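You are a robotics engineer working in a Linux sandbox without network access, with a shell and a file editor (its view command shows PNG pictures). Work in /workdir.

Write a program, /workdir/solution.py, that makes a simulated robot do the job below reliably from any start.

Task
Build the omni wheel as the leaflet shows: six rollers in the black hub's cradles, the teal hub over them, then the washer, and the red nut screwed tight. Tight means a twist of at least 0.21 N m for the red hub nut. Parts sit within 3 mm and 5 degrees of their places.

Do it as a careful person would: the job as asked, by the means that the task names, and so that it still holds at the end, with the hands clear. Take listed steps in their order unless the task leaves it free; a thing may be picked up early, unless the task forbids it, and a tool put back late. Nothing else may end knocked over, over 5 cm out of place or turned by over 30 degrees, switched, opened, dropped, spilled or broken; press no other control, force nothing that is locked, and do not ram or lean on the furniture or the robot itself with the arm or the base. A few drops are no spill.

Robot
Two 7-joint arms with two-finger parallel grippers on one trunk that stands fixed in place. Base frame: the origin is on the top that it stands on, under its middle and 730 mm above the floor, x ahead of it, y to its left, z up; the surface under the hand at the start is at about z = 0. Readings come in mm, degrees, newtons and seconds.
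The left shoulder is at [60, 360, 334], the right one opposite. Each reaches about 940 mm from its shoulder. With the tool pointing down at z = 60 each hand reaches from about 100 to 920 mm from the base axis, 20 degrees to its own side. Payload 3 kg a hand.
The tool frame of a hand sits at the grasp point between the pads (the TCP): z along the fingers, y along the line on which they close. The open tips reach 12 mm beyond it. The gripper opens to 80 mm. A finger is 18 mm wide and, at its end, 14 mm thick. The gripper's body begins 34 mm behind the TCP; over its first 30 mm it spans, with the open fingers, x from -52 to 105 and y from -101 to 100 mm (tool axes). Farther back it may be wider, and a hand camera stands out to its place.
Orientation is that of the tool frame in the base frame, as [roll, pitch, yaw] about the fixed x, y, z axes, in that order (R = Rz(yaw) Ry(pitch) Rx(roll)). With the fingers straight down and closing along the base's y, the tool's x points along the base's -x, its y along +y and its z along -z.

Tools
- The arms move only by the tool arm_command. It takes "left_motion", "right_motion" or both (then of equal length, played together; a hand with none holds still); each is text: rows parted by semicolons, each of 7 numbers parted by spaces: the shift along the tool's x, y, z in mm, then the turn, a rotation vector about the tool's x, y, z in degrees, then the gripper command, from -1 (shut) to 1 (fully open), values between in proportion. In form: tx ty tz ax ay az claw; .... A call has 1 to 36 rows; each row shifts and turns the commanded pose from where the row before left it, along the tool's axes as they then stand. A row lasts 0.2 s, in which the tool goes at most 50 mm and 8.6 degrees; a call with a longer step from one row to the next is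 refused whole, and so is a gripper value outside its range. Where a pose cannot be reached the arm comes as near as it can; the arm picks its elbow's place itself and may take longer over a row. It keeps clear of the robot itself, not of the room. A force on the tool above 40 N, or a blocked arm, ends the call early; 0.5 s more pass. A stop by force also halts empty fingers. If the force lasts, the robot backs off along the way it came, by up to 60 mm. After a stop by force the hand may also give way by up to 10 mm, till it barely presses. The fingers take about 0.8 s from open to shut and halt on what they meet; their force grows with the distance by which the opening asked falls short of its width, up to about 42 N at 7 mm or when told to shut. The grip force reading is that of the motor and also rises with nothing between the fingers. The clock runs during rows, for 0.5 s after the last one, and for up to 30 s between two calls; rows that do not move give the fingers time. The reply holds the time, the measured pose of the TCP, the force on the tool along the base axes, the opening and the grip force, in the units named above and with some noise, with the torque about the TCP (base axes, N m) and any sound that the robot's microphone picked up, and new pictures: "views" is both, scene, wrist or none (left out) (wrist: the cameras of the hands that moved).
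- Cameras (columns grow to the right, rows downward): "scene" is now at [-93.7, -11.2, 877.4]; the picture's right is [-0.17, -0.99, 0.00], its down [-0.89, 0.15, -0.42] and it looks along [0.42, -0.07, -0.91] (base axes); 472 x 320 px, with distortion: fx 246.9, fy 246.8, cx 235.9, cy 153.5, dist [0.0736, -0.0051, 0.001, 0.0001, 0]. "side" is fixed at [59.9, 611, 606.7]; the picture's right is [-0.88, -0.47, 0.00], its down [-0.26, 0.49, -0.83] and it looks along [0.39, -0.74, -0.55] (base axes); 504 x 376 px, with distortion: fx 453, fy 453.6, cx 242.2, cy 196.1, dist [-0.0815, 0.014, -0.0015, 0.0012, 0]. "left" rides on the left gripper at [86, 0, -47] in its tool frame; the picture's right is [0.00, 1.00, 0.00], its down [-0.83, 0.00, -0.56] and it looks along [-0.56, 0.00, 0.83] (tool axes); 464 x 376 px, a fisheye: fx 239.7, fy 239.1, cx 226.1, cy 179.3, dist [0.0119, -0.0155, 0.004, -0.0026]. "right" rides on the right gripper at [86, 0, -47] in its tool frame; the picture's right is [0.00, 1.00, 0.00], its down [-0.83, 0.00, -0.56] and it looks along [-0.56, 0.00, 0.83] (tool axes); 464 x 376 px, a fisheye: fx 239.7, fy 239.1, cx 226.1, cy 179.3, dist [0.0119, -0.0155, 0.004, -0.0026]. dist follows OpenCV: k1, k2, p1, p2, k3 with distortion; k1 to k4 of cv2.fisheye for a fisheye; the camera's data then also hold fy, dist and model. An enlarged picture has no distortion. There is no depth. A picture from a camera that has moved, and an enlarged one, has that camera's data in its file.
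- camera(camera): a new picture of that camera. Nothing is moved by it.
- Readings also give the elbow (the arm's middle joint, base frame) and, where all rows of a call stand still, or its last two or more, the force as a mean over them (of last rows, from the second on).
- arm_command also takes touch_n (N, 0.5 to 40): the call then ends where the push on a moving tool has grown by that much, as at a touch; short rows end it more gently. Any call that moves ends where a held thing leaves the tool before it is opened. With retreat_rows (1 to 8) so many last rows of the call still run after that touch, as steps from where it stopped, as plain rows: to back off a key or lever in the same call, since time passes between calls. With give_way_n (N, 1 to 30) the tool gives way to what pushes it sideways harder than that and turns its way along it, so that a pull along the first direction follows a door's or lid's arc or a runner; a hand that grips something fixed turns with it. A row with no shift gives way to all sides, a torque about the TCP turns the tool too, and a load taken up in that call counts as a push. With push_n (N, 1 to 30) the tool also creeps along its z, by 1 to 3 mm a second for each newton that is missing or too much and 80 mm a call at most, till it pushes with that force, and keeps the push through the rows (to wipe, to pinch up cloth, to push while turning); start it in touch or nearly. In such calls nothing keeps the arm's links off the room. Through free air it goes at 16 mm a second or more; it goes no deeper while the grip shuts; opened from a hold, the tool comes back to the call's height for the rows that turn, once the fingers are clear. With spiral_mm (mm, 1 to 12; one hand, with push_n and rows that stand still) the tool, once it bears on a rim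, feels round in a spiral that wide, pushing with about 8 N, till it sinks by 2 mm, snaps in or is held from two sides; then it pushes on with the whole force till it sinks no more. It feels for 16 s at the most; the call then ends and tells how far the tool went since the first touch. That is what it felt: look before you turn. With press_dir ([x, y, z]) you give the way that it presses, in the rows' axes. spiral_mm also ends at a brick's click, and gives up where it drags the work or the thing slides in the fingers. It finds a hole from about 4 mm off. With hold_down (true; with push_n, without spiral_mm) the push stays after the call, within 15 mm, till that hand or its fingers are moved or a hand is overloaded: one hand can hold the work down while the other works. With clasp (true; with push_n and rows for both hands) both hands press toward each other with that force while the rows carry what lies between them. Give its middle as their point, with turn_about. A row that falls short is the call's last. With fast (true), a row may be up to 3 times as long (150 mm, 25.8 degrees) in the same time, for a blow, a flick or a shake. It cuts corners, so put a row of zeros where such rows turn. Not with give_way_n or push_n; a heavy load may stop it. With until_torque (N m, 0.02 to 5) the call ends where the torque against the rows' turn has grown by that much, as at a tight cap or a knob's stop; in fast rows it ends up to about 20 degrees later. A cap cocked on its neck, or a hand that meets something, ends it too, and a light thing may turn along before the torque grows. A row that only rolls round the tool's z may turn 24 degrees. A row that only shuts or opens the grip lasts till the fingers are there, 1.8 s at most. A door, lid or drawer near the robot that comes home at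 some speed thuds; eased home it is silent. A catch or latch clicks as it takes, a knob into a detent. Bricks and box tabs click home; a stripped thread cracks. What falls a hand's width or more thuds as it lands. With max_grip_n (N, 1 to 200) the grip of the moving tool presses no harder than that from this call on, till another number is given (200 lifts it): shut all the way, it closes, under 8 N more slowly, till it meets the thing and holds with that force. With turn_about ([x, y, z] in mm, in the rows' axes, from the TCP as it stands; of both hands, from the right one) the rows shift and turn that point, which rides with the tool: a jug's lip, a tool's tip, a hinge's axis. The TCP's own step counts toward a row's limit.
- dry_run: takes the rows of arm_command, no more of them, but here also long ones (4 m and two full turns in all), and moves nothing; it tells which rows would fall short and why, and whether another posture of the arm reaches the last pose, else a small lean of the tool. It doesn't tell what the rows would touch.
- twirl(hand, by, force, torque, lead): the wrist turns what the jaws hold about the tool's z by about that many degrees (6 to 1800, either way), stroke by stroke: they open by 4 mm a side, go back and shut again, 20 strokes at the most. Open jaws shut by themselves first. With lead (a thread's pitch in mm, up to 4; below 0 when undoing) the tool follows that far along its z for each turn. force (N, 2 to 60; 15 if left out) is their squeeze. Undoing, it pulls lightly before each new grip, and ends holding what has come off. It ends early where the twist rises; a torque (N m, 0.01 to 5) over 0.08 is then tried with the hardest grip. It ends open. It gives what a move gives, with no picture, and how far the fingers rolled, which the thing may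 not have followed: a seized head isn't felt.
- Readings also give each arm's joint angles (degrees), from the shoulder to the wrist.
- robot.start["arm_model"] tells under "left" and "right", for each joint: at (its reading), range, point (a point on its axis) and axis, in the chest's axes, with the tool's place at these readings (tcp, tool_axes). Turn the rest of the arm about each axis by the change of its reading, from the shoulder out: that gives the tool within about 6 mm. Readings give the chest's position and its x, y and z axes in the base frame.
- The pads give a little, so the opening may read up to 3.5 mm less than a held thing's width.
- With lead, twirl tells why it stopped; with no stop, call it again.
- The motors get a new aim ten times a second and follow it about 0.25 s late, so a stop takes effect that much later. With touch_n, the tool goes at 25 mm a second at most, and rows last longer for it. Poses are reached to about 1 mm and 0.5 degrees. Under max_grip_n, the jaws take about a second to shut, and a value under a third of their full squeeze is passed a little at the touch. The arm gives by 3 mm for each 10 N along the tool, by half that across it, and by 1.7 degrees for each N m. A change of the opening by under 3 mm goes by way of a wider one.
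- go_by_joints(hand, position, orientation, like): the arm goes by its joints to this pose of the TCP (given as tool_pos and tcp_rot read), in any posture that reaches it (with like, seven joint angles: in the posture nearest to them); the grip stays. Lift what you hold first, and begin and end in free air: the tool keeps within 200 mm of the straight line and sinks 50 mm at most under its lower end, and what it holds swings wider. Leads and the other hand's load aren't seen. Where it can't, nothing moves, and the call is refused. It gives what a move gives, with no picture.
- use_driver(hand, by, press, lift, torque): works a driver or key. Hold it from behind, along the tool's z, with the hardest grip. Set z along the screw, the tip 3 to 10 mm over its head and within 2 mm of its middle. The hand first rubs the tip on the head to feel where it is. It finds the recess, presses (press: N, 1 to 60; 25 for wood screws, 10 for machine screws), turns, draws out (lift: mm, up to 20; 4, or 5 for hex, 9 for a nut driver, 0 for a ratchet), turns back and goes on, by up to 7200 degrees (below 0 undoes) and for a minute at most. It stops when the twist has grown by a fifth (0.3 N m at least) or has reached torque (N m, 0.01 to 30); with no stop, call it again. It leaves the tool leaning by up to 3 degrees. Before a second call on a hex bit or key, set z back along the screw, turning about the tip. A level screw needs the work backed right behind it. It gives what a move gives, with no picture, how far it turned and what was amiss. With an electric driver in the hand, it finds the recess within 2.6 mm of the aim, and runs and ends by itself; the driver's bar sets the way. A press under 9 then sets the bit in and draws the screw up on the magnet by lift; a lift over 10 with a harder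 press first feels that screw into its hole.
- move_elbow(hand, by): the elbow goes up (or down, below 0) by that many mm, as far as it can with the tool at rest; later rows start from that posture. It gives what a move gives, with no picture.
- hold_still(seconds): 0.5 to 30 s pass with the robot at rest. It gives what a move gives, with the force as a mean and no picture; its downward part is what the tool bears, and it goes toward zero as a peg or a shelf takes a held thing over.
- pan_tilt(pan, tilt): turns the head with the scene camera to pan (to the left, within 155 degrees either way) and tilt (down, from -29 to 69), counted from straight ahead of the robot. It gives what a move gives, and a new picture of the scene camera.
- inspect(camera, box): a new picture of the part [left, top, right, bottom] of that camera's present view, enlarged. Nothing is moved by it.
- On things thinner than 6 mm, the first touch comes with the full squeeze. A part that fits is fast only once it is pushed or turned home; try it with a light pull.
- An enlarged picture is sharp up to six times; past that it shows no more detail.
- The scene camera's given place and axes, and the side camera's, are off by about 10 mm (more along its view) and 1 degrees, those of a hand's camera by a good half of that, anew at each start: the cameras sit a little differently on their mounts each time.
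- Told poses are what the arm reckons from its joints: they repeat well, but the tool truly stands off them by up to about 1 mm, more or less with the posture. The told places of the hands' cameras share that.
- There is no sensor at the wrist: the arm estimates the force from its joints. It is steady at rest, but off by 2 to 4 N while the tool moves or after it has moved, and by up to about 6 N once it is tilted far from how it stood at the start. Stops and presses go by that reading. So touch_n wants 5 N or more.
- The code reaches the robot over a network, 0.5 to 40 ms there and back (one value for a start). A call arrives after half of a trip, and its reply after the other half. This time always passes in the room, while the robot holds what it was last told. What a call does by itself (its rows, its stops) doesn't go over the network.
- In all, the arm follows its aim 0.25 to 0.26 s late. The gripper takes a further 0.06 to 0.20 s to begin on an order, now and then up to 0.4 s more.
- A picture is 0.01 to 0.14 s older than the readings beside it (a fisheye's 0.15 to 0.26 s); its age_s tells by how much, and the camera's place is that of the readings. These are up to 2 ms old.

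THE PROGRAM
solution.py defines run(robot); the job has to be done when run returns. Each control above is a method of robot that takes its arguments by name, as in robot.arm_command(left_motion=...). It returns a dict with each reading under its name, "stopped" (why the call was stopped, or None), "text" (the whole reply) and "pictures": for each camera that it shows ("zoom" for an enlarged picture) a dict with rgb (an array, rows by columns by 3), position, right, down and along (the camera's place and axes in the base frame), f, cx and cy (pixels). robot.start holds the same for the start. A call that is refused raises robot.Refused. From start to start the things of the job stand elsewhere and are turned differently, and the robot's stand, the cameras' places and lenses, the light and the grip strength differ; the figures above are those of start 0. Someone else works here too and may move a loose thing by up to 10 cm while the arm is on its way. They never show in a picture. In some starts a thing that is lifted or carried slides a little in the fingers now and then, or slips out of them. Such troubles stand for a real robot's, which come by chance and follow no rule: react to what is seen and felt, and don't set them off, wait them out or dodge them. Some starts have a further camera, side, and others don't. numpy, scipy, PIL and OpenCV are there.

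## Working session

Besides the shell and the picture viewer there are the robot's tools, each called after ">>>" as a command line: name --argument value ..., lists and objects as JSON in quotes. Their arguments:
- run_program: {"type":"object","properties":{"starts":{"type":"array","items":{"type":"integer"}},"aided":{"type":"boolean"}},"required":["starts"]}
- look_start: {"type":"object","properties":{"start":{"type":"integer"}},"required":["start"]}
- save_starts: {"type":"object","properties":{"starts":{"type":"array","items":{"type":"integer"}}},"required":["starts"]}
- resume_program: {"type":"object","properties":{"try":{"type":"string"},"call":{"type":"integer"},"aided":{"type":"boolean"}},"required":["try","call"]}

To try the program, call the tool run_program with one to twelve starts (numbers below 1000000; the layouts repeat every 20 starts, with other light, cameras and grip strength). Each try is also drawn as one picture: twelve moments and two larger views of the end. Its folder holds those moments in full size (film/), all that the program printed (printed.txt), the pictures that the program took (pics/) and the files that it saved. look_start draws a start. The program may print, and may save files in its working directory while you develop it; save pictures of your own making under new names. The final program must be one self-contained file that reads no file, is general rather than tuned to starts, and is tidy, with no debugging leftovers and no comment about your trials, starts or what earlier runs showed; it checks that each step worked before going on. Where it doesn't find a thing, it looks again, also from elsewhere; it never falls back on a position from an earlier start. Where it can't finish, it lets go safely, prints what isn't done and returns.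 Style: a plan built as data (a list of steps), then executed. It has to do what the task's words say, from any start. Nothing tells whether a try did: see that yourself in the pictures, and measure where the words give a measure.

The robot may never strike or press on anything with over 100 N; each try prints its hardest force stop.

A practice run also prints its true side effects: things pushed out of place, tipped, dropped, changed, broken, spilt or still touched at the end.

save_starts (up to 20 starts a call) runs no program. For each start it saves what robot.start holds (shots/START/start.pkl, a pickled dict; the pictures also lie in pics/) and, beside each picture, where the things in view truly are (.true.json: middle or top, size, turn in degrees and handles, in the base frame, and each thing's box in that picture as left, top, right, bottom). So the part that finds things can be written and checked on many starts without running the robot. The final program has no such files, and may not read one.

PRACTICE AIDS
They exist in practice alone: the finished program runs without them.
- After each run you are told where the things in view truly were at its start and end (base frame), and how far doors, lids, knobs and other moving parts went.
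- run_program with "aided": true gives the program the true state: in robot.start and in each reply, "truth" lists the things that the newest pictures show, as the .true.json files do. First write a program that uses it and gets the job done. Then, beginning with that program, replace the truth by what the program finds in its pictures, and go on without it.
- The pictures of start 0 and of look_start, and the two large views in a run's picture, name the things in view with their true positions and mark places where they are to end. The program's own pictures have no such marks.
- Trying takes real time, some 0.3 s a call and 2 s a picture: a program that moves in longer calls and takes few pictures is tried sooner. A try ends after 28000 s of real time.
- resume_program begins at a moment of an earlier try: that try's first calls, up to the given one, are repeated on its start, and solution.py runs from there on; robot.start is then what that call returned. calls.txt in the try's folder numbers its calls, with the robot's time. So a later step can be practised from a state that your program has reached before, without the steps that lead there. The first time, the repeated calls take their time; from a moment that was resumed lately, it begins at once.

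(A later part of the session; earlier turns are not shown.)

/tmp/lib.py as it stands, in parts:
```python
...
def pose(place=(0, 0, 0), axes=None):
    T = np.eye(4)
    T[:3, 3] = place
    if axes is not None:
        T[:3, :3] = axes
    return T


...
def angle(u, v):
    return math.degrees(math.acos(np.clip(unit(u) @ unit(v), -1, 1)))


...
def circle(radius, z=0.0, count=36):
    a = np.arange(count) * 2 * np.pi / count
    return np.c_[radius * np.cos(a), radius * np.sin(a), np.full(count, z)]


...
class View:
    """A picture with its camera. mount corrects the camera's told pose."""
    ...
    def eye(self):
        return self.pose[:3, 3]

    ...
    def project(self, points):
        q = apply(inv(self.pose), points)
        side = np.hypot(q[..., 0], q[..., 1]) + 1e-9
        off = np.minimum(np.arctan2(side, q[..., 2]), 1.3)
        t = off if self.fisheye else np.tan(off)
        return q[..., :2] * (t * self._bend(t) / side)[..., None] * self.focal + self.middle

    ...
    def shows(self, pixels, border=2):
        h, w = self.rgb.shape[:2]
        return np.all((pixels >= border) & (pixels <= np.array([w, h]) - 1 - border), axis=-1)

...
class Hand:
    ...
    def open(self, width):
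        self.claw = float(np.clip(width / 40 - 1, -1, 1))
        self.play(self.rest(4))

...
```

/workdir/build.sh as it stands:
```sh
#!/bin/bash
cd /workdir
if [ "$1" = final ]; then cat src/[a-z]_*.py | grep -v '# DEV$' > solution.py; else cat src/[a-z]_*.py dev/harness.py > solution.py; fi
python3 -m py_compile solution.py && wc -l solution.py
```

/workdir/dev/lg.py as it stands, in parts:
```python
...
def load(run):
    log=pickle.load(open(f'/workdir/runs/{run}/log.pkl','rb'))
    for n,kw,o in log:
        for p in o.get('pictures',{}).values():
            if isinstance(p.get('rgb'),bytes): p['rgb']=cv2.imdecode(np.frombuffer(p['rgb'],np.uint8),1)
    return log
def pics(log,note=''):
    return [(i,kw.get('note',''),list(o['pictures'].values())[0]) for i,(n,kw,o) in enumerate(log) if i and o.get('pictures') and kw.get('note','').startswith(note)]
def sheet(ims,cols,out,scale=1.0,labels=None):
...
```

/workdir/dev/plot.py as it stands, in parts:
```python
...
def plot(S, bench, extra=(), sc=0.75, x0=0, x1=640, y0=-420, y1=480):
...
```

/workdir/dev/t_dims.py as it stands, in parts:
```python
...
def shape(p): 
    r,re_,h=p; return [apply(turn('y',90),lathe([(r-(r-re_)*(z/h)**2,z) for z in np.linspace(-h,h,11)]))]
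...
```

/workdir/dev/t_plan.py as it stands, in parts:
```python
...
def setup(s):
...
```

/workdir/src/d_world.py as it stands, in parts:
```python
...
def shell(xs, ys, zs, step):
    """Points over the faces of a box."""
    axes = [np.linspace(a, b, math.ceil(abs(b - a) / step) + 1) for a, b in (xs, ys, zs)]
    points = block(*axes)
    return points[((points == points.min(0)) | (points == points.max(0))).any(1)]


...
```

```bash
cd /workdir && cat dev/harness.py dev/t_plan.py dev/why.py dev/off.py dev/x1.py dev/x5.py dev/mk.py dev/rep.py dev/plot.py dev/lg.py
```

```text
# ---- practice harness
import pickle, time as _time, traceback
class _Tap:
    def __init__(s, robot):
        for n in SIDES:
            if n not in robot.start['pictures']: robot.start['pictures'][n] = robot.camera(camera=n)['pictures'][n]
        s._r = robot; s.start = robot.start; s.Refused = robot.Refused; s.log = [('start', {}, robot.start)]; s.truth = robot.start.get('truth'); s.note = ''
    def __getattr__(s, name):
        f = getattr(s._r, name)
        def call(**kw):
            try:
                o = f(**kw)
            except s.Refused as e:
                s.log.append((name, kw, {'refused': str(e)})); print('   REFUSED', name, e); raise
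            s.log.append((name, dict(kw, note=s.note, state=_state()), o))
            if 'truth' in o: s.truth = o['truth']
            if o.get('stopped') and 'torque grew' not in o['stopped']: print('   [%d] %s stopped: %s' % (len(s.log) - 1, name, o['stopped'].split('; the commanded')[0].replace('the force on the tool changed by as much as was asked', 'touch')))
            if name in ('twirl',) or any('sound' in k or 'hear' in k for k in o):
                print('   [%d] %s:' % (len(s.log) - 1, name), ' | '.join(l for l in o['text'].split('\n') if not l.startswith(('left_', 'right_', 'chest', 'head', 'left j', 'right j'))))
            return o
        return call
_run = run
def run(robot):
    t = _Tap(robot); globals()['TAP'] = t
    try:
        _run(t)
    except Exception:
        traceback.print_exc(file=__import__('sys').stdout)
    finally:
        for n, kw, o in t.log:
            for p in o.get('pictures', {}).values():
                if 'rgb' in p and not isinstance(p['rgb'], bytes):
                    p['rgb'] = cv2.imencode('.png', p['rgb'])[1].tobytes()
        pickle.dump(_FITS, open('fits.pkl', 'wb'))
        pickle.dump(t.log, open('log.pkl', 'wb'))
np.set_printoptions(suppress=True, precision=2, linewidth=170)
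_NAMES = {'roller': 'orange roller', 'teal hub': 'teal upper hub', 'washer': 'steel hub washer', 'nut': 'red hub nut'}
def _true(kind, T):
    c = [t for t in (TAP.truth or []) if t['name'] == _NAMES[kind.name]]
    if not c: return 'no truth'
    t = min(c, key=lambda t: norm(np.array(t['centre']) - T[:3, 3]))
    return 'err %s true yaw %s tilt %s z %s' % (np.round(T[:3, 3] - t['centre'], 1), t['yaw'], t['tilt'], t['foot_top_z'])
def _desc(kind, T):
    tilt = 90 - angle(T[:3, 0], UP) if kind is ROLLER else angle(T[:3, 2], UP)
    return '%s %s yaw %.1f tilt %.1f' % (kind.name, np.round(T[:3, 3], 1), bearing(T[:3, 0]), tilt)
_FITS = []
def compare(tag, kind, T, share, hand=None):
    i = max(k for k, e in enumerate(TAP.log) if e[2].get('pictures')); h = JOB.hand
    _FITS.append(dict(i=i, tag=tag, kind=kind.name, T=T, share=share, mount=h.mount, tool=h.tool, fingers=h.fingers(), hub=JOB.bench.hub.copy(), truth=[t for t in (TAP.truth or []) if t['name'] == _NAMES[kind.name]]))
    extra = ''
    if hand is not None:
        G = inv(hand.tool) @ T; extra = ' in hand %s axis %s' % (G[:3, 3], np.degrees(G[:3, kind.axis]).round(1))
    print('   [%d] %s %s share %.2f | %s%s' % (len(TAP.log) - 1, tag, _desc(kind, T), share, _true(kind, T), extra))
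_shown = set()
def show(bench):
    for p in bench.parts:
        k = p.pose.tobytes()
        if k not in _shown and not bench.seated(p):
            _shown.add(k); print('   seen', _desc(p.kind, p.pose), '|', _true(p.kind, p.pose))
    print('[%d] survey t=%.0f cpu=%.0f: %d parts, %d seated' % (len(TAP.log) - 1, [o['clock'] for _, _, o in TAP.log if 'clock' in o][-1], _time.process_time(), len(bench.parts), sum(bench.seated(p) for p in bench.parts)))

JOB = None
_KINDS = {k.name: k for k in (ROLLER, TEAL_HUB, WASHER, NUT)}
def _state():
    j = JOB
    if j is None or j.bench is None: return None
    b = j.bench
    return dict(hand=j.hand and j.hand.name, hands=[(h.mount, h.calibrated, h.claw) for h in j.hands], hub=b.hub.copy(), leaflet=b.leaflet, bulky=b.bulky, parts=[(p.kind.name, p.pose) for p in b.parts])
def attach(job):
    globals()['JOB'] = job
    clock = job.robot.start.get('clock', 0)
    if clock > 1:
        import json, os
        name = open('/workdir/dev/resume.txt').read().split()[0]
        if name == 'none': return
        log = pickle.load(open(f'/workdir/runs/{name}/log.pkl', 'rb'))
        k = min((i for i, e in enumerate(log) if 'clock' in e[2]), key=lambda i: abs(log[i][2]['clock'] - clock))
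        st = log[min(k + 1, len(log) - 1)][1]['state']; print('restored', name, k, clock, log[k][2]['clock'])
        job.bench = b = Bench(st['hub']); b.leaflet = st['leaflet']; b.bulky = st['bulky']; b.parts = [Part(_KINDS[n], T) for n, T in st['parts']]
        for h, (m, c, claw) in zip(job.hands, log[k][1]['state']['hands']):
            h.mount, h.calibrated, h.claw = m, c, claw
            if h.name == st['hand']: job.hand = h
import sys,time,json,glob,types; sys.path.insert(0,'dev'); sys.path.insert(0,'.')
import pickle
import solution as S
from solution import *
def layout(s):
    th={}
    for f in glob.glob(f'shots/{s}/pics/*.true.json'):
        for t in json.load(open(f))['things']: th[t['name'],tuple(t['centre'])]=t
    return list(th.values())
class Fake:
    def __init__(s,st): s.start=st
    def dry_run(s,**k): return {'text':'ok'}
def put(job,h,T):
    q=h.arm.solve([T])[0][0]; r=h.readings
    r[h.name+'_tool_pos']=T[:3,3].copy(); r[h.name+'_tcp_rot']=Rotation.from_matrix(T[:3,:3]).as_euler('xyz',degrees=True); r[h.name+'_joint angles']=q
def setup(s):
    job=Job(Fake(pickle.load(open(f'shots/{s}/start.pkl','rb')))); th=layout(s)
    w=[t for t in th if 'washer' in t['name']][0]['centre']; hub=pose([w[0]-40,w[1]+245,0]); b=job.bench=Bench(hub)
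    l=[t for t in th if 'leaflet' in t['name']][0]; b.leaflet=pose(l['centre'][:2]+[0])@turn('z',l['yaw']+90)@pose([-96.5,0,0])
    b.bulky=moved(hub,[box((130,390),(-610,-230),(0,95))])
    for t in th:
        c=np.array(t['centre'],float)
        if 'roller' in t['name']:
            T=pose(c)@turn('z',t['yaw'])
            if 11<c[2]<17: T=max((T@turn('y',a) for a in(37,-37)),key=lambda X:b.gap(ROLLER,X))
            b.parts.append(Part(ROLLER,T))
        if 'teal' in t['name'] or 'nut' in t['name']:
            k=TEAL_HUB if 'teal' in t['name'] else NUT
            T=max((pose(c)@turn('z',h)@turn('y',t['tilt'])@turn('z',t['yaw']+30-h) for h in range(0,360,10)),key=lambda X:b.gap(k,X))
            b.parts.append(Part(k,T))
    b.parts.append(Part(WASHER,hub@WASHER_POST))
    return job
def parkall(job):
    for h in job.hands: put(job,h,downward([400,360*h.side,520],-90*h.side))
def go(s):
    job=setup(s); b=job.bench; parkall(job); job.hand=job.hands[0]; out=[]; t0=time.time()
    for kind in (ROLLER,TEAL_HUB,WASHER,NUT):
        for _ in range(12):
            if not b.free_seats(kind): break
            parkall(job); put(job,job.hand,job.lookout(job.hand)); t=time.time()
            c=job.choose(kind,True); d=bool(c); c=c or job.choose(kind,False)
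            if not c: out.append(f'!!NO {kind.name} {[p.pose[:3,3] for p in b.loose(kind)]}'); break
            h,part,g=c; job.hand=h; parkall(job); put(job,h,job.lookout(h)); h.readings[h.name+'_opening']=g.opening
            r1=job.planner().route(backed(g.tool,STAND_OFF)); b.forget(part); put(job,h,backed(g.tool,STAND_OFF)); h.readings[h.name+'_opening']=g.grip.width
            P=job.planner(); load=balls(apply(g.grip.hold,kind.balls[:,:3]),1.0); r2=None
            for drop in itertools.islice(P.drops(kind,g.grip.hold,g.grip.width,b.free_seats(kind) if d else P.spare_places(kind,job.hands),h.tool),6):
                r2=P.route(raised(drop.tool,35),load)
                if r2: break
            b.parts.append(Part(kind,levelled(kind,drop.place)))
            put(job,h,backed(drop.tool,STAND_OFF)); r3=job.planner().route(job.lookout(h))
            out.append(f"{h.name[0]}:{kind.name[:2]}{'' if d else '*'} c{g.cost:.0f} L{leans(g.tool[None])[0]:.0f}/{leans(drop.tool[None])[0]:.0f}"+('E' if g.grip.width==39 else '')+''.join(' !!R%d'%k for k,r in enumerate((r1,r2,r3)) if not r))
    print(s,f'{time.time()-t0:.0f}s',' | '.join(out),flush=True)
if __name__=='__main__':
    for s in map(int,sys.argv[1:]): go(s)
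import sys; sys.path.insert(0,'/workdir/dev')
from t_plan import *
def names(job,P):
    b=job.bench
    n=['table','back','shelf']+['tote']*len(b.bulky)+['leaflet','board']+['peg']*len(BOARD_PEGS)+['cradle']*12+['spindle']*4+['spoke']*3
    return n+['part']*(len(P.solids)-len(n))+['trunk%d'%i for i in range(len(TRUNK))]+['arm']*10
def why(job,P,T,op):
    out=[]; N=names(job,P)
    for ci,c in enumerate(gripper(op)):
        d=(P.things.distances(apply(T,c[:,:3]))-c[:,3]).min(1)
        out+=[('FP'[ci],N[i],round(d[i],1)) for i in np.flatnonzero(d<1)]
    return out
if __name__=='__main__':
    job=setup(16); b=job.bench; parkall(job); job.hand=job.hands[0]
    b.parts=[p for p in b.parts if p.kind is not ROLLER]
    g=[g for g in ROLLER.grips if g.cost==0][0]
    for k,seat in enumerate(b.seats(ROLLER)):
        for full in (0,1):
            keep=list(b.parts)
            if full: b.parts+= [Part(ROLLER,s) for j,s in enumerate(b.seats(ROLLER)) if j!=k]
            for h in job.hands:
                P=job.planner(h); d=next(P.drops(ROLLER,g.hold,20,[seat]),None)
                print(k,full,h.name,d and (round(d.cost,1),leans(d.tool[None])), why(job,P,seat@inv(g.hold),25))
            b.parts=keep
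    job=setup(9); b=job.bench; parkall(job)
    for part in b.parts:
        if part.pose[1,3] in (253,204):
            P=job.planner(job.hands[1],part)
            for g in ROLLER.grips:
                if abs(g.hold[0,3])<1 and g.cost in (0,2,4,5):
                    for flip in (0,180):
                        T=part.pose@turn('z',flip)@inv(g.hold); q,c=job.hands[1].arm.solve([T])
                        print(part.pose[:2,3],g.cost,g.width,flip,T[:3,2],c,P.arm_clear(q[0]),why(job,P,T,g.width+5))
import sys, pickle, numpy as np, types
sys.path.insert(0,'/workdir/dev'); import lg
def world(run, at=-1, file='/workdir/solution.py'):
    S = types.ModuleType('S'); exec(compile(open(file).read(), file, 'exec'), S.__dict__)
    log = lg.load(run)
    at = at % len(log)
    class R:
        start = log[0][2]; Refused = RuntimeError; note = ''
        def dry_run(s, **k): return {'text': ''}
    rd = dict(log[0][2])
    for n, kw, o in log[:at + 1]: rd.update({k: v for k, v in o.items() if k != 'pictures'})
    S.attach = lambda job: None
    job = S.Job(R())
    job.hands[0].readings.update(rd)
    st = log[at][1]['state']
    job.bench = b = S.Bench(st['hub']); b.leaflet = st['leaflet']; b.bulky = st['bulky']; b.parts = [S.Part(S._KINDS[n], T) for n, T in st['parts']]
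    for h, (m, c, claw) in zip(job.hands, st['hands']):
        h.mount, h.calibrated, h.claw = m, c, claw
        if h.name == st['hand']: job.hand = h
    return S, job, log
def tell(tag, h):
    T = {t['name']: t for t in (TAP.truth or [])}
    n, b = T.get('red hub nut', {}), T.get('black lower hub', {})
    print(tag, np.array(h.read('tool_pos')), round(bearing(h.tool[:3, 0]), 1), 'j', h.posture[4:], 'op', h.opening, 'F', h.read('ft_force'), 'T', h.read('wrist_torque')[2], 'nut', n.get('yaw'), n.get('centre'), 'hub', b.get('yaw'), b.get('centre'), b.get('tilt'))
def run(robot):
    job = Job(robot); h = job.hand; hub = job.bench.hub
    h.open(37); tell('open', h)
    z = 54.3 + 9
    T = pose([*hub[:2, 3], z], downward([0, 0, 0], bearing(-h.tool[:3, 0]))[:3, :3])
    h.move([T], 3); h.settle(T); tell('upright', h)
    def roll(by, lead, rate=24, **k):
        n = math.ceil(abs(by) / rate)
        return h.play([[0, 0, lead * by / 360 / n, 0, 0, by / n, h.claw]] * n + h.rest(), **k)
    roll(-(100 - h.posture[6]), 0); tell('wound', h)
    for k in range(9):
        h.claw = -1; h.play(h.rest(4), max_grip_n=200); tell('shut', h)
        a = bearing(h.tool[:3, 0])
        try: st = roll(300, 1.25, until_torque=0.2)
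        except robot.Refused: st = roll(300, 1.25, until_torque=0.2, fast=True)
        tell('stroke', h)
        h.open(37)
        if st: break
        roll(-300, 0); tell('back', h)
def nut():
    T = {t['name']: t for t in (TAP.truth or [])}
    return T['red hub nut']['yaw'] - T['black lower hub']['yaw'] - 90
def run(robot):
    job = Job(robot); h = job.hand; hub = job.bench.hub
    def roll(by, lead, rate=24, **k):
        n = max(1, math.ceil(abs(by) / rate))
        return h.play([[0, 0, lead * by / 360 / n, 0, 0, by / n, h.claw]] * n + h.rest(), **k)
    def shut(f=200): h.claw = -1; h.play(h.rest(5), max_grip_n=f)
    def past(): return round(wrap(-113 - nut()))
    def back():
        h.open(37); shut(); roll(-past() - 12, 0, 8); h.open(37)
        roll(wrap(bearing(h.tool[:3, 0]) + 150), 0)
    h.open(37); shut(); roll(46, 1.25, 8); print('near', past())
    def hold(t): h.order('hold_still', seconds=t)
    out = []
    for _ in range(11):
        roll(5, 0, 2.5); out.append(past()); hold(1); hold(1); h.open(37); hold(1); hold(1); h.claw = -1; h.play(h.rest(4), max_grip_n=200)
    print('steps', out, h.read('grasp_force'))
    for f in (12, 21, 200):
        h.open(37); shut(f); g = h.read('grasp_force'); p0 = past()
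        roll(30, 0, 3)
        print('grip', f, g, 'from', p0, 'to', past(), 'opening', h.opening)
    for f in (12, 21, 30, 200):
        h.open(37); shut(f); g = h.read('grasp_force'); p0 = past()
        roll(-25, 0, 3)
        print('undo', f, g, 'from', p0, 'to', past(), 'opening', h.opening)
    h.open(37)
import sys, subprocess
subprocess.run(['./build.sh'])
s = open('solution.py').read()
body = open(sys.argv[1]).read()
s = s.replace("_run = run\n", body + "\n_run = run\n")
open('solution.py', 'w').write(s)
def rep(f,a,b):
    f='/workdir/src/'+f; s=open(f).read(); assert s.count(a)==1,(f,s.count(a),a); open(f,'w').write(s.replace(a,b))
def between(f,a,b,new):
    f='/workdir/src/'+f; s=open(f).read(); i=s.index(a); j=s.index(b,i) if b else len(s); open(f,'w').write(s[:i]+new+s[j:])
import cv2, numpy as np
def plot(S, bench, extra=(), sc=0.75, x0=0, x1=640, y0=-420, y1=480):
    W, H = int((y1 - y0) * sc), int((x1 - x0) * sc)
    im = np.full((H, W, 3), 255, np.uint8)
    px = lambda P: np.c_[(y1 - P[:, 1]) * sc, (x1 - P[:, 0]) * sc]
    def solid(s, col):
        P, half, r = s
        pts = S.apply(P, np.vstack([S.circle(r, z, 16) + np.r_[(half[:2] - r) * sg, 0] for z in (-half[2], half[2]) for sg in ((1, 1), (1, -1), (-1, 1), (-1, -1))]))
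        cv2.polylines(im, [cv2.convexHull(px(pts).astype(np.float32)).round().astype(np.int32)], True, col, 1, cv2.LINE_AA)
    for s in bench.bulky + S.moved(bench.leaflet, S.LEAFLET) + S.moved(bench.hub, [S.BOARD] + S.BOARD_PEGS + S.CRADLES + S.SPINDLE) + S.TRUNK: solid(s, (90, 90, 90))
    for p in bench.parts:
        for s in S.moved(p.pose, p.kind.solids): solid(s, {'roller': (0, 110, 255), 'teal hub': (150, 150, 0), 'nut': (0, 0, 220), 'washer': (200, 0, 200)}[p.kind.name])
    for pts in extra:
        for u in px(pts): cv2.circle(im, tuple(int(v) for v in u), 1, (0, 160, 0), -1)
    return im
import pickle,cv2,numpy as np
def load(run):
    log=pickle.load(open(f'/workdir/runs/{run}/log.pkl','rb'))
    for n,kw,o in log:
        for p in o.get('pictures',{}).values():
            if isinstance(p.get('rgb'),bytes): p['rgb']=cv2.imdecode(np.frombuffer(p['rgb'],np.uint8),1)
    return log
def pics(log,note=''):
    return [(i,kw.get('note',''),list(o['pictures'].values())[0]) for i,(n,kw,o) in enumerate(log) if i and o.get('pictures') and kw.get('note','').startswith(note)]
def sheet(ims,cols,out,scale=1.0,labels=None):
    ims=[cv2.resize(np.ascontiguousarray(i[:,:,::-1]) if i.ndim==3 else cv2.cvtColor(i,cv2.COLOR_GRAY2BGR),None,fx=scale,fy=scale,interpolation=cv2.INTER_CUBIC) for i in ims]
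    H=max(i.shape[0] for i in ims);W=max(i.shape[1] for i in ims)
    c=np.zeros((H*((len(ims)+cols-1)//cols),W*cols,3),np.uint8)
    for k,i in enumerate(ims):
        if labels: cv2.putText(i,str(labels[k]),(3,14),0,0.5,(0,255,255),1)
        c[k//cols*H:k//cols*H+i.shape[0],k%cols*W:k%cols*W+i.shape[1]]=i
    cv2.imwrite(out,c)
```

```bash
cd /workdir && cat > /tmp/p.py <<'E'
import sys; sys.path.insert(0,'/workdir/dev')
from t_plan import *
from plot import plot
ims=[]
for s in (9,12,15,16,18,13):
    job=setup(s); im=plot(S,job.bench,sc=0.62); cv2.putText(im,str(s),(5,20),0,0.7,(0,0,0),2); ims.append(im)
cv2.imwrite('/tmp/top.png',np.vstack([np.hstack(ims[:3]),np.hstack(ims[3:])]))
E
./build.sh; OMP_NUM_THREADS=1 python3 /tmp/p.py; ls shots/9/pics; cat shots/9/pics/*scene*.true.json | head -c 2500
```

```text
1590 solution.py
000_left.json
000_left.png
000_left.true.json
000_right.json
000_right.png
000_right.true.json
000_scene.json
000_scene.png
000_scene.true.json
000_side.json
000_side.png
000_side.true.json
{"time_s": 0.0, "things": [{"name": "orange roller", "centre": [134.0, 79.0, 18.0], "size": [39.0, 19.0, 19.0], "yaw": -128.0, "tilt": 4, "foot_top_z": [7.0, 29.0], "box": [209, 171, 217, 179]}, {"name": "orange roller", "centre": [123.0, 253.0, 18.0], "size": [39.0, 19.0, 19.0], "yaw": -45.0, "tilt": 4, "foot_top_z": [7.0, 29.0], "box": [167, 174, 175, 181]}, {"name": "orange roller", "centre": [195.0, 204.0, 18.0], "size": [39.0, 19.0, 19.0], "yaw": -139.0, "tilt": 4, "foot_top_z": [7.0, 29.0], "box": [181, 158, 188, 165]}, {"name": "orange roller", "centre": [307.0, 395.0, 10.0], "size": [39.0, 19.0, 19.0], "yaw": -166.0, "tilt": 4, "foot_top_z": [-1.0, 21.0], "box": [141, 133, 146, 141]}, {"name": "orange roller", "centre": [131.0, 180.0, 18.0], "size":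 [39.0, 19.0, 19.0], "yaw": -31.0, "tilt": 4, "foot_top_z": [7.0, 29.0], "box": [186, 172, 192, 180]}, {"name": "orange roller", "centre": [331.0, 316.0, 10.0], "size": [39.0, 19.0, 19.0], "yaw": -102.0, "tilt": 4, "foot_top_z": [-1.0, 21.0], "box": [159, 131, 167, 135]}, {"name": "teal upper hub", "centre": [292.0, -56.0, 18.0], "size": [96.0, 102.0, 15.0], "yaw": 104.0, "tilt": 4, "foot_top_z": [5.0, 30.0], "box": [234, 131, 257, 152]}, {"name": "steel hub washer", "centre": [268.0, -165.0, 19.0], "size": [28.0, 28.0, 3.0], "yaw": -90.0, "tilt": 0, "foot_top_z": [17.0, 20.0], "box": [267, 143, 274, 149]}, {"name": "red hub nut", "centre": [180.0, -200.0, 15.0], "size": [28.0, 28.0, 13.0], "yaw": -158.0, "tilt": 0, "foot_top_z": [8.0, 21.0], "box": [276, 162, 284, 169]}, {"name": "leaflet", "centre": [497.0, 49.0, 133.0], "size": [420.0, 193.0, 265.0], "yaw": -89.0, "tilt": 0, "foot_top_z": [0.0, 265.0], "box": [162, 48, 277, 120]}, {"name": "orange club t-shirt", "centre": [486.0, -350.0, 39.0], "corners": [[384.0, -286.0, 11.0], [448.0, -435.0, 14.0], [595.0, -418.0, 8.0], [514.0, -250.0, 10.0]], "top_z": 131.0, "own_corners": [[567.0, -355.0, 6.0], [491.0, -373.0, 5.0], [470.0, -252.0, 5.0], [547.0, -423.0, 7.0]], "lies_open": 0.17, "neck": [394.0, -297.0, 6.0], "box": [284, 83, 328, 116]}, {"name": "gray shirt tote", "centre": [495.0, -340.0, 43.0], "size": [310.0, 240.0, 85.0], "yaw": 90.0, "tilt": 0, "foot_top_z": [0.0, 85.0], "box": [271, 69, 352, 126]}]}
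```

View /tmp/top.png

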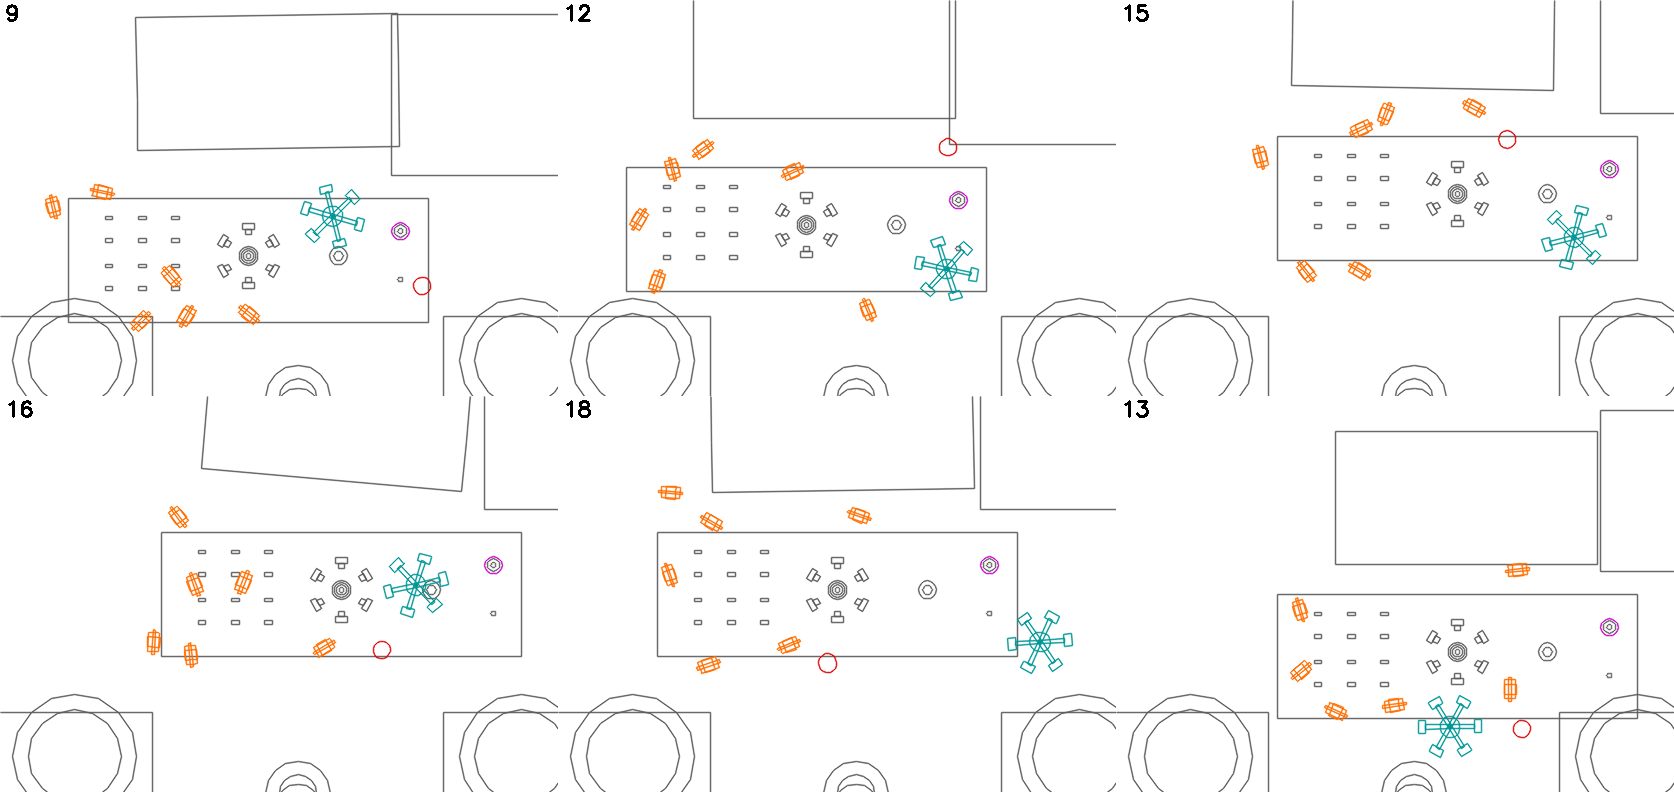

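```bash
cd /workdir && cat > /tmp/p.py <<'E'
import sys; sys.path.insert(0,'/workdir/dev')
from t_plan import *
import lg
ims=[]
def draw(v,sc,mid,half):
    im=cv2.resize(v.rgb,None,fx=sc,fy=sc,interpolation=cv2.INTER_CUBIC)
    im=np.clip((im/255.)**0.7*255,0,255).astype(np.uint8)
    for y in (360,-360):
        for r,z,c in ((75,0,(255,0,0)),(100,0,(255,255,0)),(60,140,(0,255,0)),(60,250,(0,0,255))):
            for u in v.project(circle(r,z,60)+[60,y,0]): cv2.circle(im,tuple(int(a) for a in (u+0.5)*sc),1,c,-1)
    u=((v.project(np.array(mid,float))+0.5)*sc).astype(int); u=np.clip(u,half,np.array(im.shape[1::-1])-half)
    return im[u[1]-half:u[1]+half,u[0]-half:u[0]+half]
log=lg.load('018_start19')
for i,n,p in lg.pics(log):
    v=View(p)
    if i<30: print(i,p.get('model'),v.rgb.shape, v.eye.round())
v=View([p for i,n,p in lg.pics(log)][0]); ims.append(draw(v,5,[60,360,60],280)); ims.append(draw(v,5,[60,-360,60],280))
st=pickle.load(open('shots/9/start.pkl','rb'))
ims.append(draw(View(st['pictures']['scene']),5,[60,360,60],280))
ims.append(draw(View(st['pictures']['right']),3,[60,-360,60],280))
ims.append(draw(View(st['pictures']['left']),3,[60,360,60],280))
ims.append(draw(View(st['pictures']['side']),3,[60,-360,60],280))
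lg.sheet(ims,3,'/tmp/base.png')
E
OMP_NUM_THREADS=1 python3 /tmp/p.py
```

```text
Traceback (most recent call last):
  File "/tmp/p.py", line 13, in <module>
    log=lg.load('018_start19')
  File "/workdir/dev/lg.py", line 3, in load
    log=pickle.load(open(f'/workdir/runs/{run}/log.pkl','rb'))
                    ~~~~^^^^^^^^^^^^^^^^^^^^^^^^^^^^^^^^^^^^^
FileNotFoundError: [Errno 2] No such file or directory: '/workdir/runs/018_start19/log.pkl'
```

View /tmp/base.png

```text
The path /tmp/base.png does not exist. Please provide a valid path.
```

```bash
cd /workdir && ls -la runs/*/log.pkl; ls runs; df -h /workdir | tail -1
```

```text
-rw-r--r-- 1 agent agent  4958862 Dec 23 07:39 runs/003_start0/log.pkl
-rw-r--r-- 1 agent agent 12861674 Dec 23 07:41 runs/004_start0/log.pkl
-rw-r--r-- 1 agent agent  5998722 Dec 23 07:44 runs/005_start0/log.pkl
-rw-r--r-- 1 agent agent  7922938 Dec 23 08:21 runs/007_start13/log.pkl
-rw-r--r-- 1 agent agent  8795345 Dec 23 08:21 runs/007_start17/log.pkl
-rw-r--r-- 1 agent agent  1003882 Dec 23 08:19 runs/007_start2/log.pkl
-rw-r--r-- 1 agent agent  8388071 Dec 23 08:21 runs/007_start7/log.pkl
-rw-r--r-- 1 agent agent  1153719 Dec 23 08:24 runs/008_start17/log.pkl
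-rw-r--r-- 1 agent agent  1242892 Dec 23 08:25 runs/009_start17/log.pkl
-rw-r--r-- 1 agent agent  5332028 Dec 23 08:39 runs/010_start19/log.pkl
-rw-r--r-- 1 agent agent 15292679 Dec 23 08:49 runs/011_start19/log.pkl
-rw-r--r-- 1 agent agent  5621735 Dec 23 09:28 runs/012_start19/log.pkl
-rw-r--r-- 1 agent agent 11672906 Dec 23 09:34 runs/013_start19/log.pkl
-rw-r--r-- 1 agent agent 19118994 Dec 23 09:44 runs/014_start19/log.pkl
-rw-r--r-- 1 agent agent  7519317 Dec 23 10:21 runs/016_start19/log.pkl
-rw-r--r-- 1 agent agent  5839678 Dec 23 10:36 runs/017_start19/log.pkl
-rw-r--r-- 1 agent agent  7731573 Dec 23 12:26 runs/023_start7/log.pkl
-rw-r--r-- 1 agent agent  7236656 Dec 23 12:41 runs/027_start99/log.pkl
-rw-r--r-- 1 agent agent  1274420 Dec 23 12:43 runs/028_start99/log.pkl
-rw-r--r-- 1 agent agent  4326252 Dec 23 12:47 runs/029_start99/log.pkl
-rw-r--r-- 1 agent agent   629387 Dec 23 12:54 runs/030_start99/log.pkl
-rw-r--r-- 1 agent agent   948721 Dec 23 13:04 runs/031_start99/log.pkl
-rw-r--r-- 1 agent agent   962683 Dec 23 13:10 runs/032_start99/log.pkl
-rw-r--r-- 1 agent agent  1107944 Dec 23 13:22 runs/033_start99/log.pkl
-rw-r--r-- 1 agent agent  1073480 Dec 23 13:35 runs/034_start99/log.pkl
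-rw-r--r-- 1 agent agent   910474 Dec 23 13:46 runs/035_start99/log.pkl
002_start1
003_start0
004_start0
005_start0
006_start0
007_start13
007_start17
007_start2
007_start7
008_start17
009_start17
010_start19
011_start19
012_start19
013_start19
014_start19
015_start19
016_start19
017_start19
018_start19
019_start19
020_start0
020_start1
020_start13
020_start19
020_start2
020_start7
021_start19
022_start19
023_start7
024_start19
025_start19
026_start119
026_start139
026_start159
026_start179
026_start199
026_start219
026_start239
026_start259
026_start39
026_start59
026_start79
026_start99
027_start99
028_start99
029_start99
030_start99
031_start99
032_start99
033_start99
034_start99
035_start99
/dev/vda        252G  1.9G   80G   3% /
```

```bash
cd /workdir && sed -i 's/018_start19/023_start7/' /tmp/p.py && OMP_NUM_THREADS=1 python3 /tmp/p.py | head -5
```

```text
6 radial (320, 472, 3) [-92.  -0. 878.]
10 fisheye (376, 464, 3) [350.  72. 430.]
11 None (464, 464, 3) [350.  72. 430.]
14 None (464, 464, 3) [308. -91. 198.]
17 None (464, 464, 3) [240.  36. 137.]
```

View /tmp/base.png

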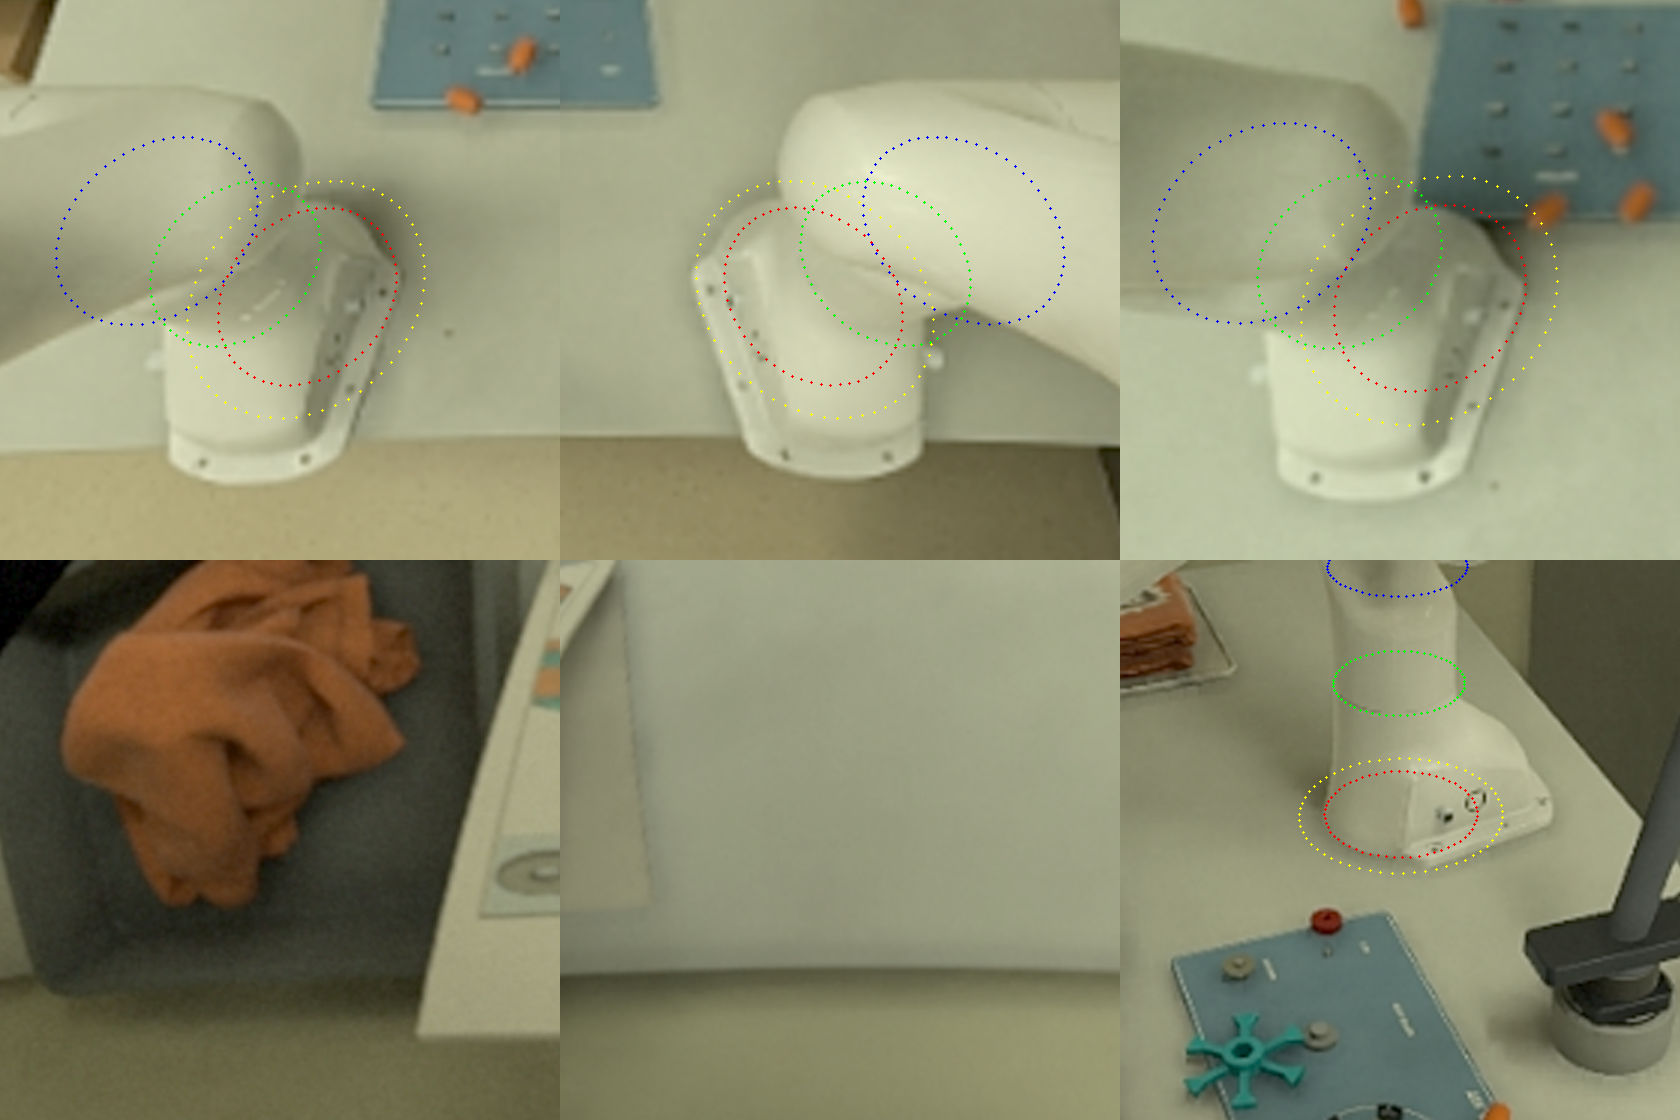

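```bash
cd /workdir && cat > /tmp/p.py <<'E'
import sys; sys.path.insert(0,'/workdir/dev')
from t_plan import *
import lg
ims=[]
def draw(v,sc,mid,half):
    im=cv2.resize(v.rgb,None,fx=sc,fy=sc,interpolation=cv2.INTER_CUBIC)
    im=np.clip((im/255.)**0.7*255,0,255).astype(np.uint8)
    for pts,c in ((circle(50,0,60),(255,0,0)),(shell((-60,60),(-20,20),(100,100),5),(0,255,0)),(np.linspace([0,0,0],[-20,0,250],26),(255,255,0))):
        for u in v.project(pts): cv2.circle(im,tuple(int(a) for a in (u+0.5)*sc),1,c,-1)
    u=((v.project(np.array(mid,float))+0.5)*sc).astype(int); u=np.clip(u,half,np.array(im.shape[1::-1])-half)
    return im[u[1]-half:u[1]+half,u[0]-half:u[0]+half]
log=lg.load('023_start7')
v=View([p for i,n,p in lg.pics(log)][0]); ims.append(draw(v,6,[0,0,60],280))
for s in (9,13):
    st=pickle.load(open(f'shots/{s}/start.pkl','rb'))
    if 'side' in st['pictures']: ims.append(draw(View(st['pictures']['side']),3,[0,0,60],280))
    ims.append(draw(View(st['pictures']['scene']),6,[0,0,60],280))
# wide hand views that see the pole
n=0
for run in ('023_start7','027_start99','014_start19','007_start13','007_start17','004_start0'):
    for i,_,p in lg.pics(lg.load(run)):
        v=View(p)
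        if v.fisheye and v.shows(v.project(np.array([0,0,80.])),30) and angle(v.pose[:3,2],np.array([0,0,80.])-v.eye)<50 and n<4 and i%2: ims.append(draw(v,3,[0,0,60],280)); n+=1; print(run,i,v.eye)
lg.sheet(ims,3,'/tmp/base.png')
E
OMP_NUM_THREADS=1 python3 /tmp/p.py
```

```text
007_start13 7 [219.4   7.  377.5]
007_start13 33 [ 262.8 -152.4  296.9]
007_start17 7 [355.9 178.4 376.6]
007_start17 33 [427.5  46.3 297.2]Traceback (most recent call last):
  File "/tmp/p.py", line 21, in <module>
    for i,_,p in lg.pics(lg.load(run)):
                         ~~~~~~~^^^^^
  File "/workdir/dev/lg.py", line 4, in load
    for n,kw,o in log:
        ^^^^^^
ValueError: too many values to unpack (expected 3)
```

View /tmp/base.png

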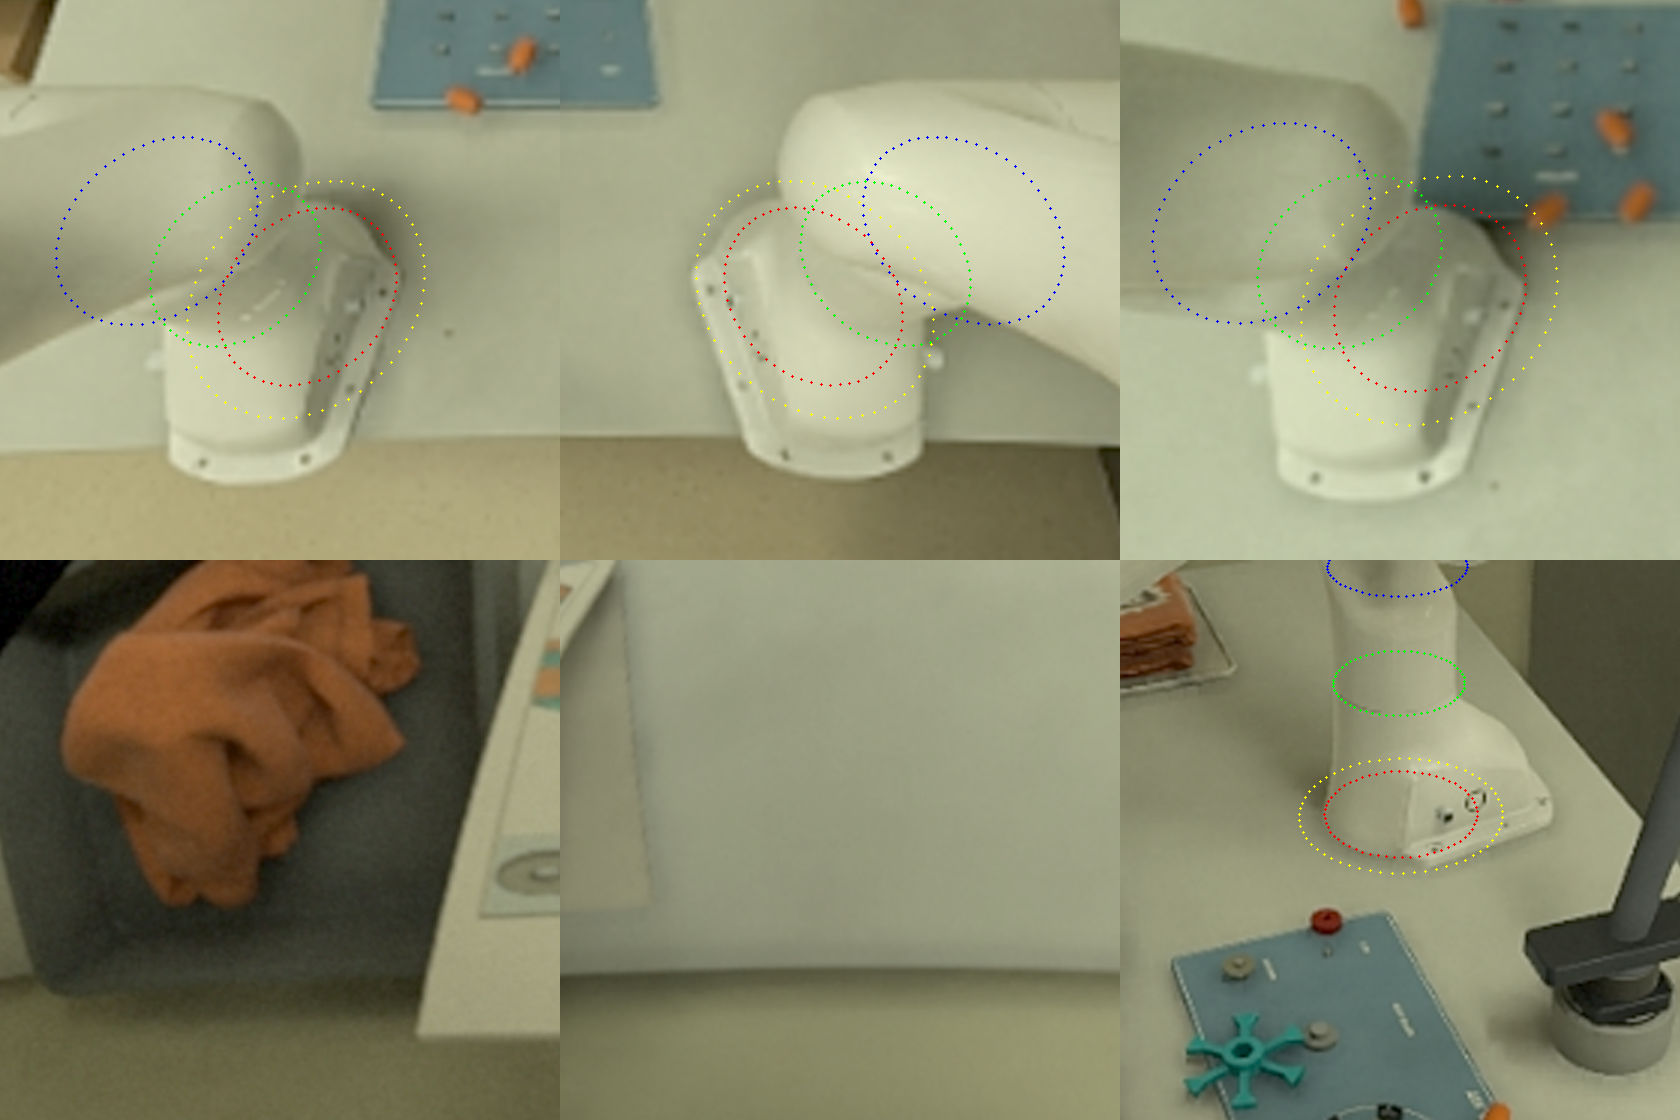

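```bash
cd /workdir && sed -i "s/,'004_start0'//" /tmp/p.py && OMP_NUM_THREADS=1 python3 /tmp/p.py >/dev/null && python3 -c "
import cv2; i=cv2.imread('/tmp/base.png'); cv2.imwrite('/tmp/base.png',cv2.resize(i,None,fx=.7,fy=.7,interpolation=cv2.INTER_AREA))"
```

```text
(no output)
```

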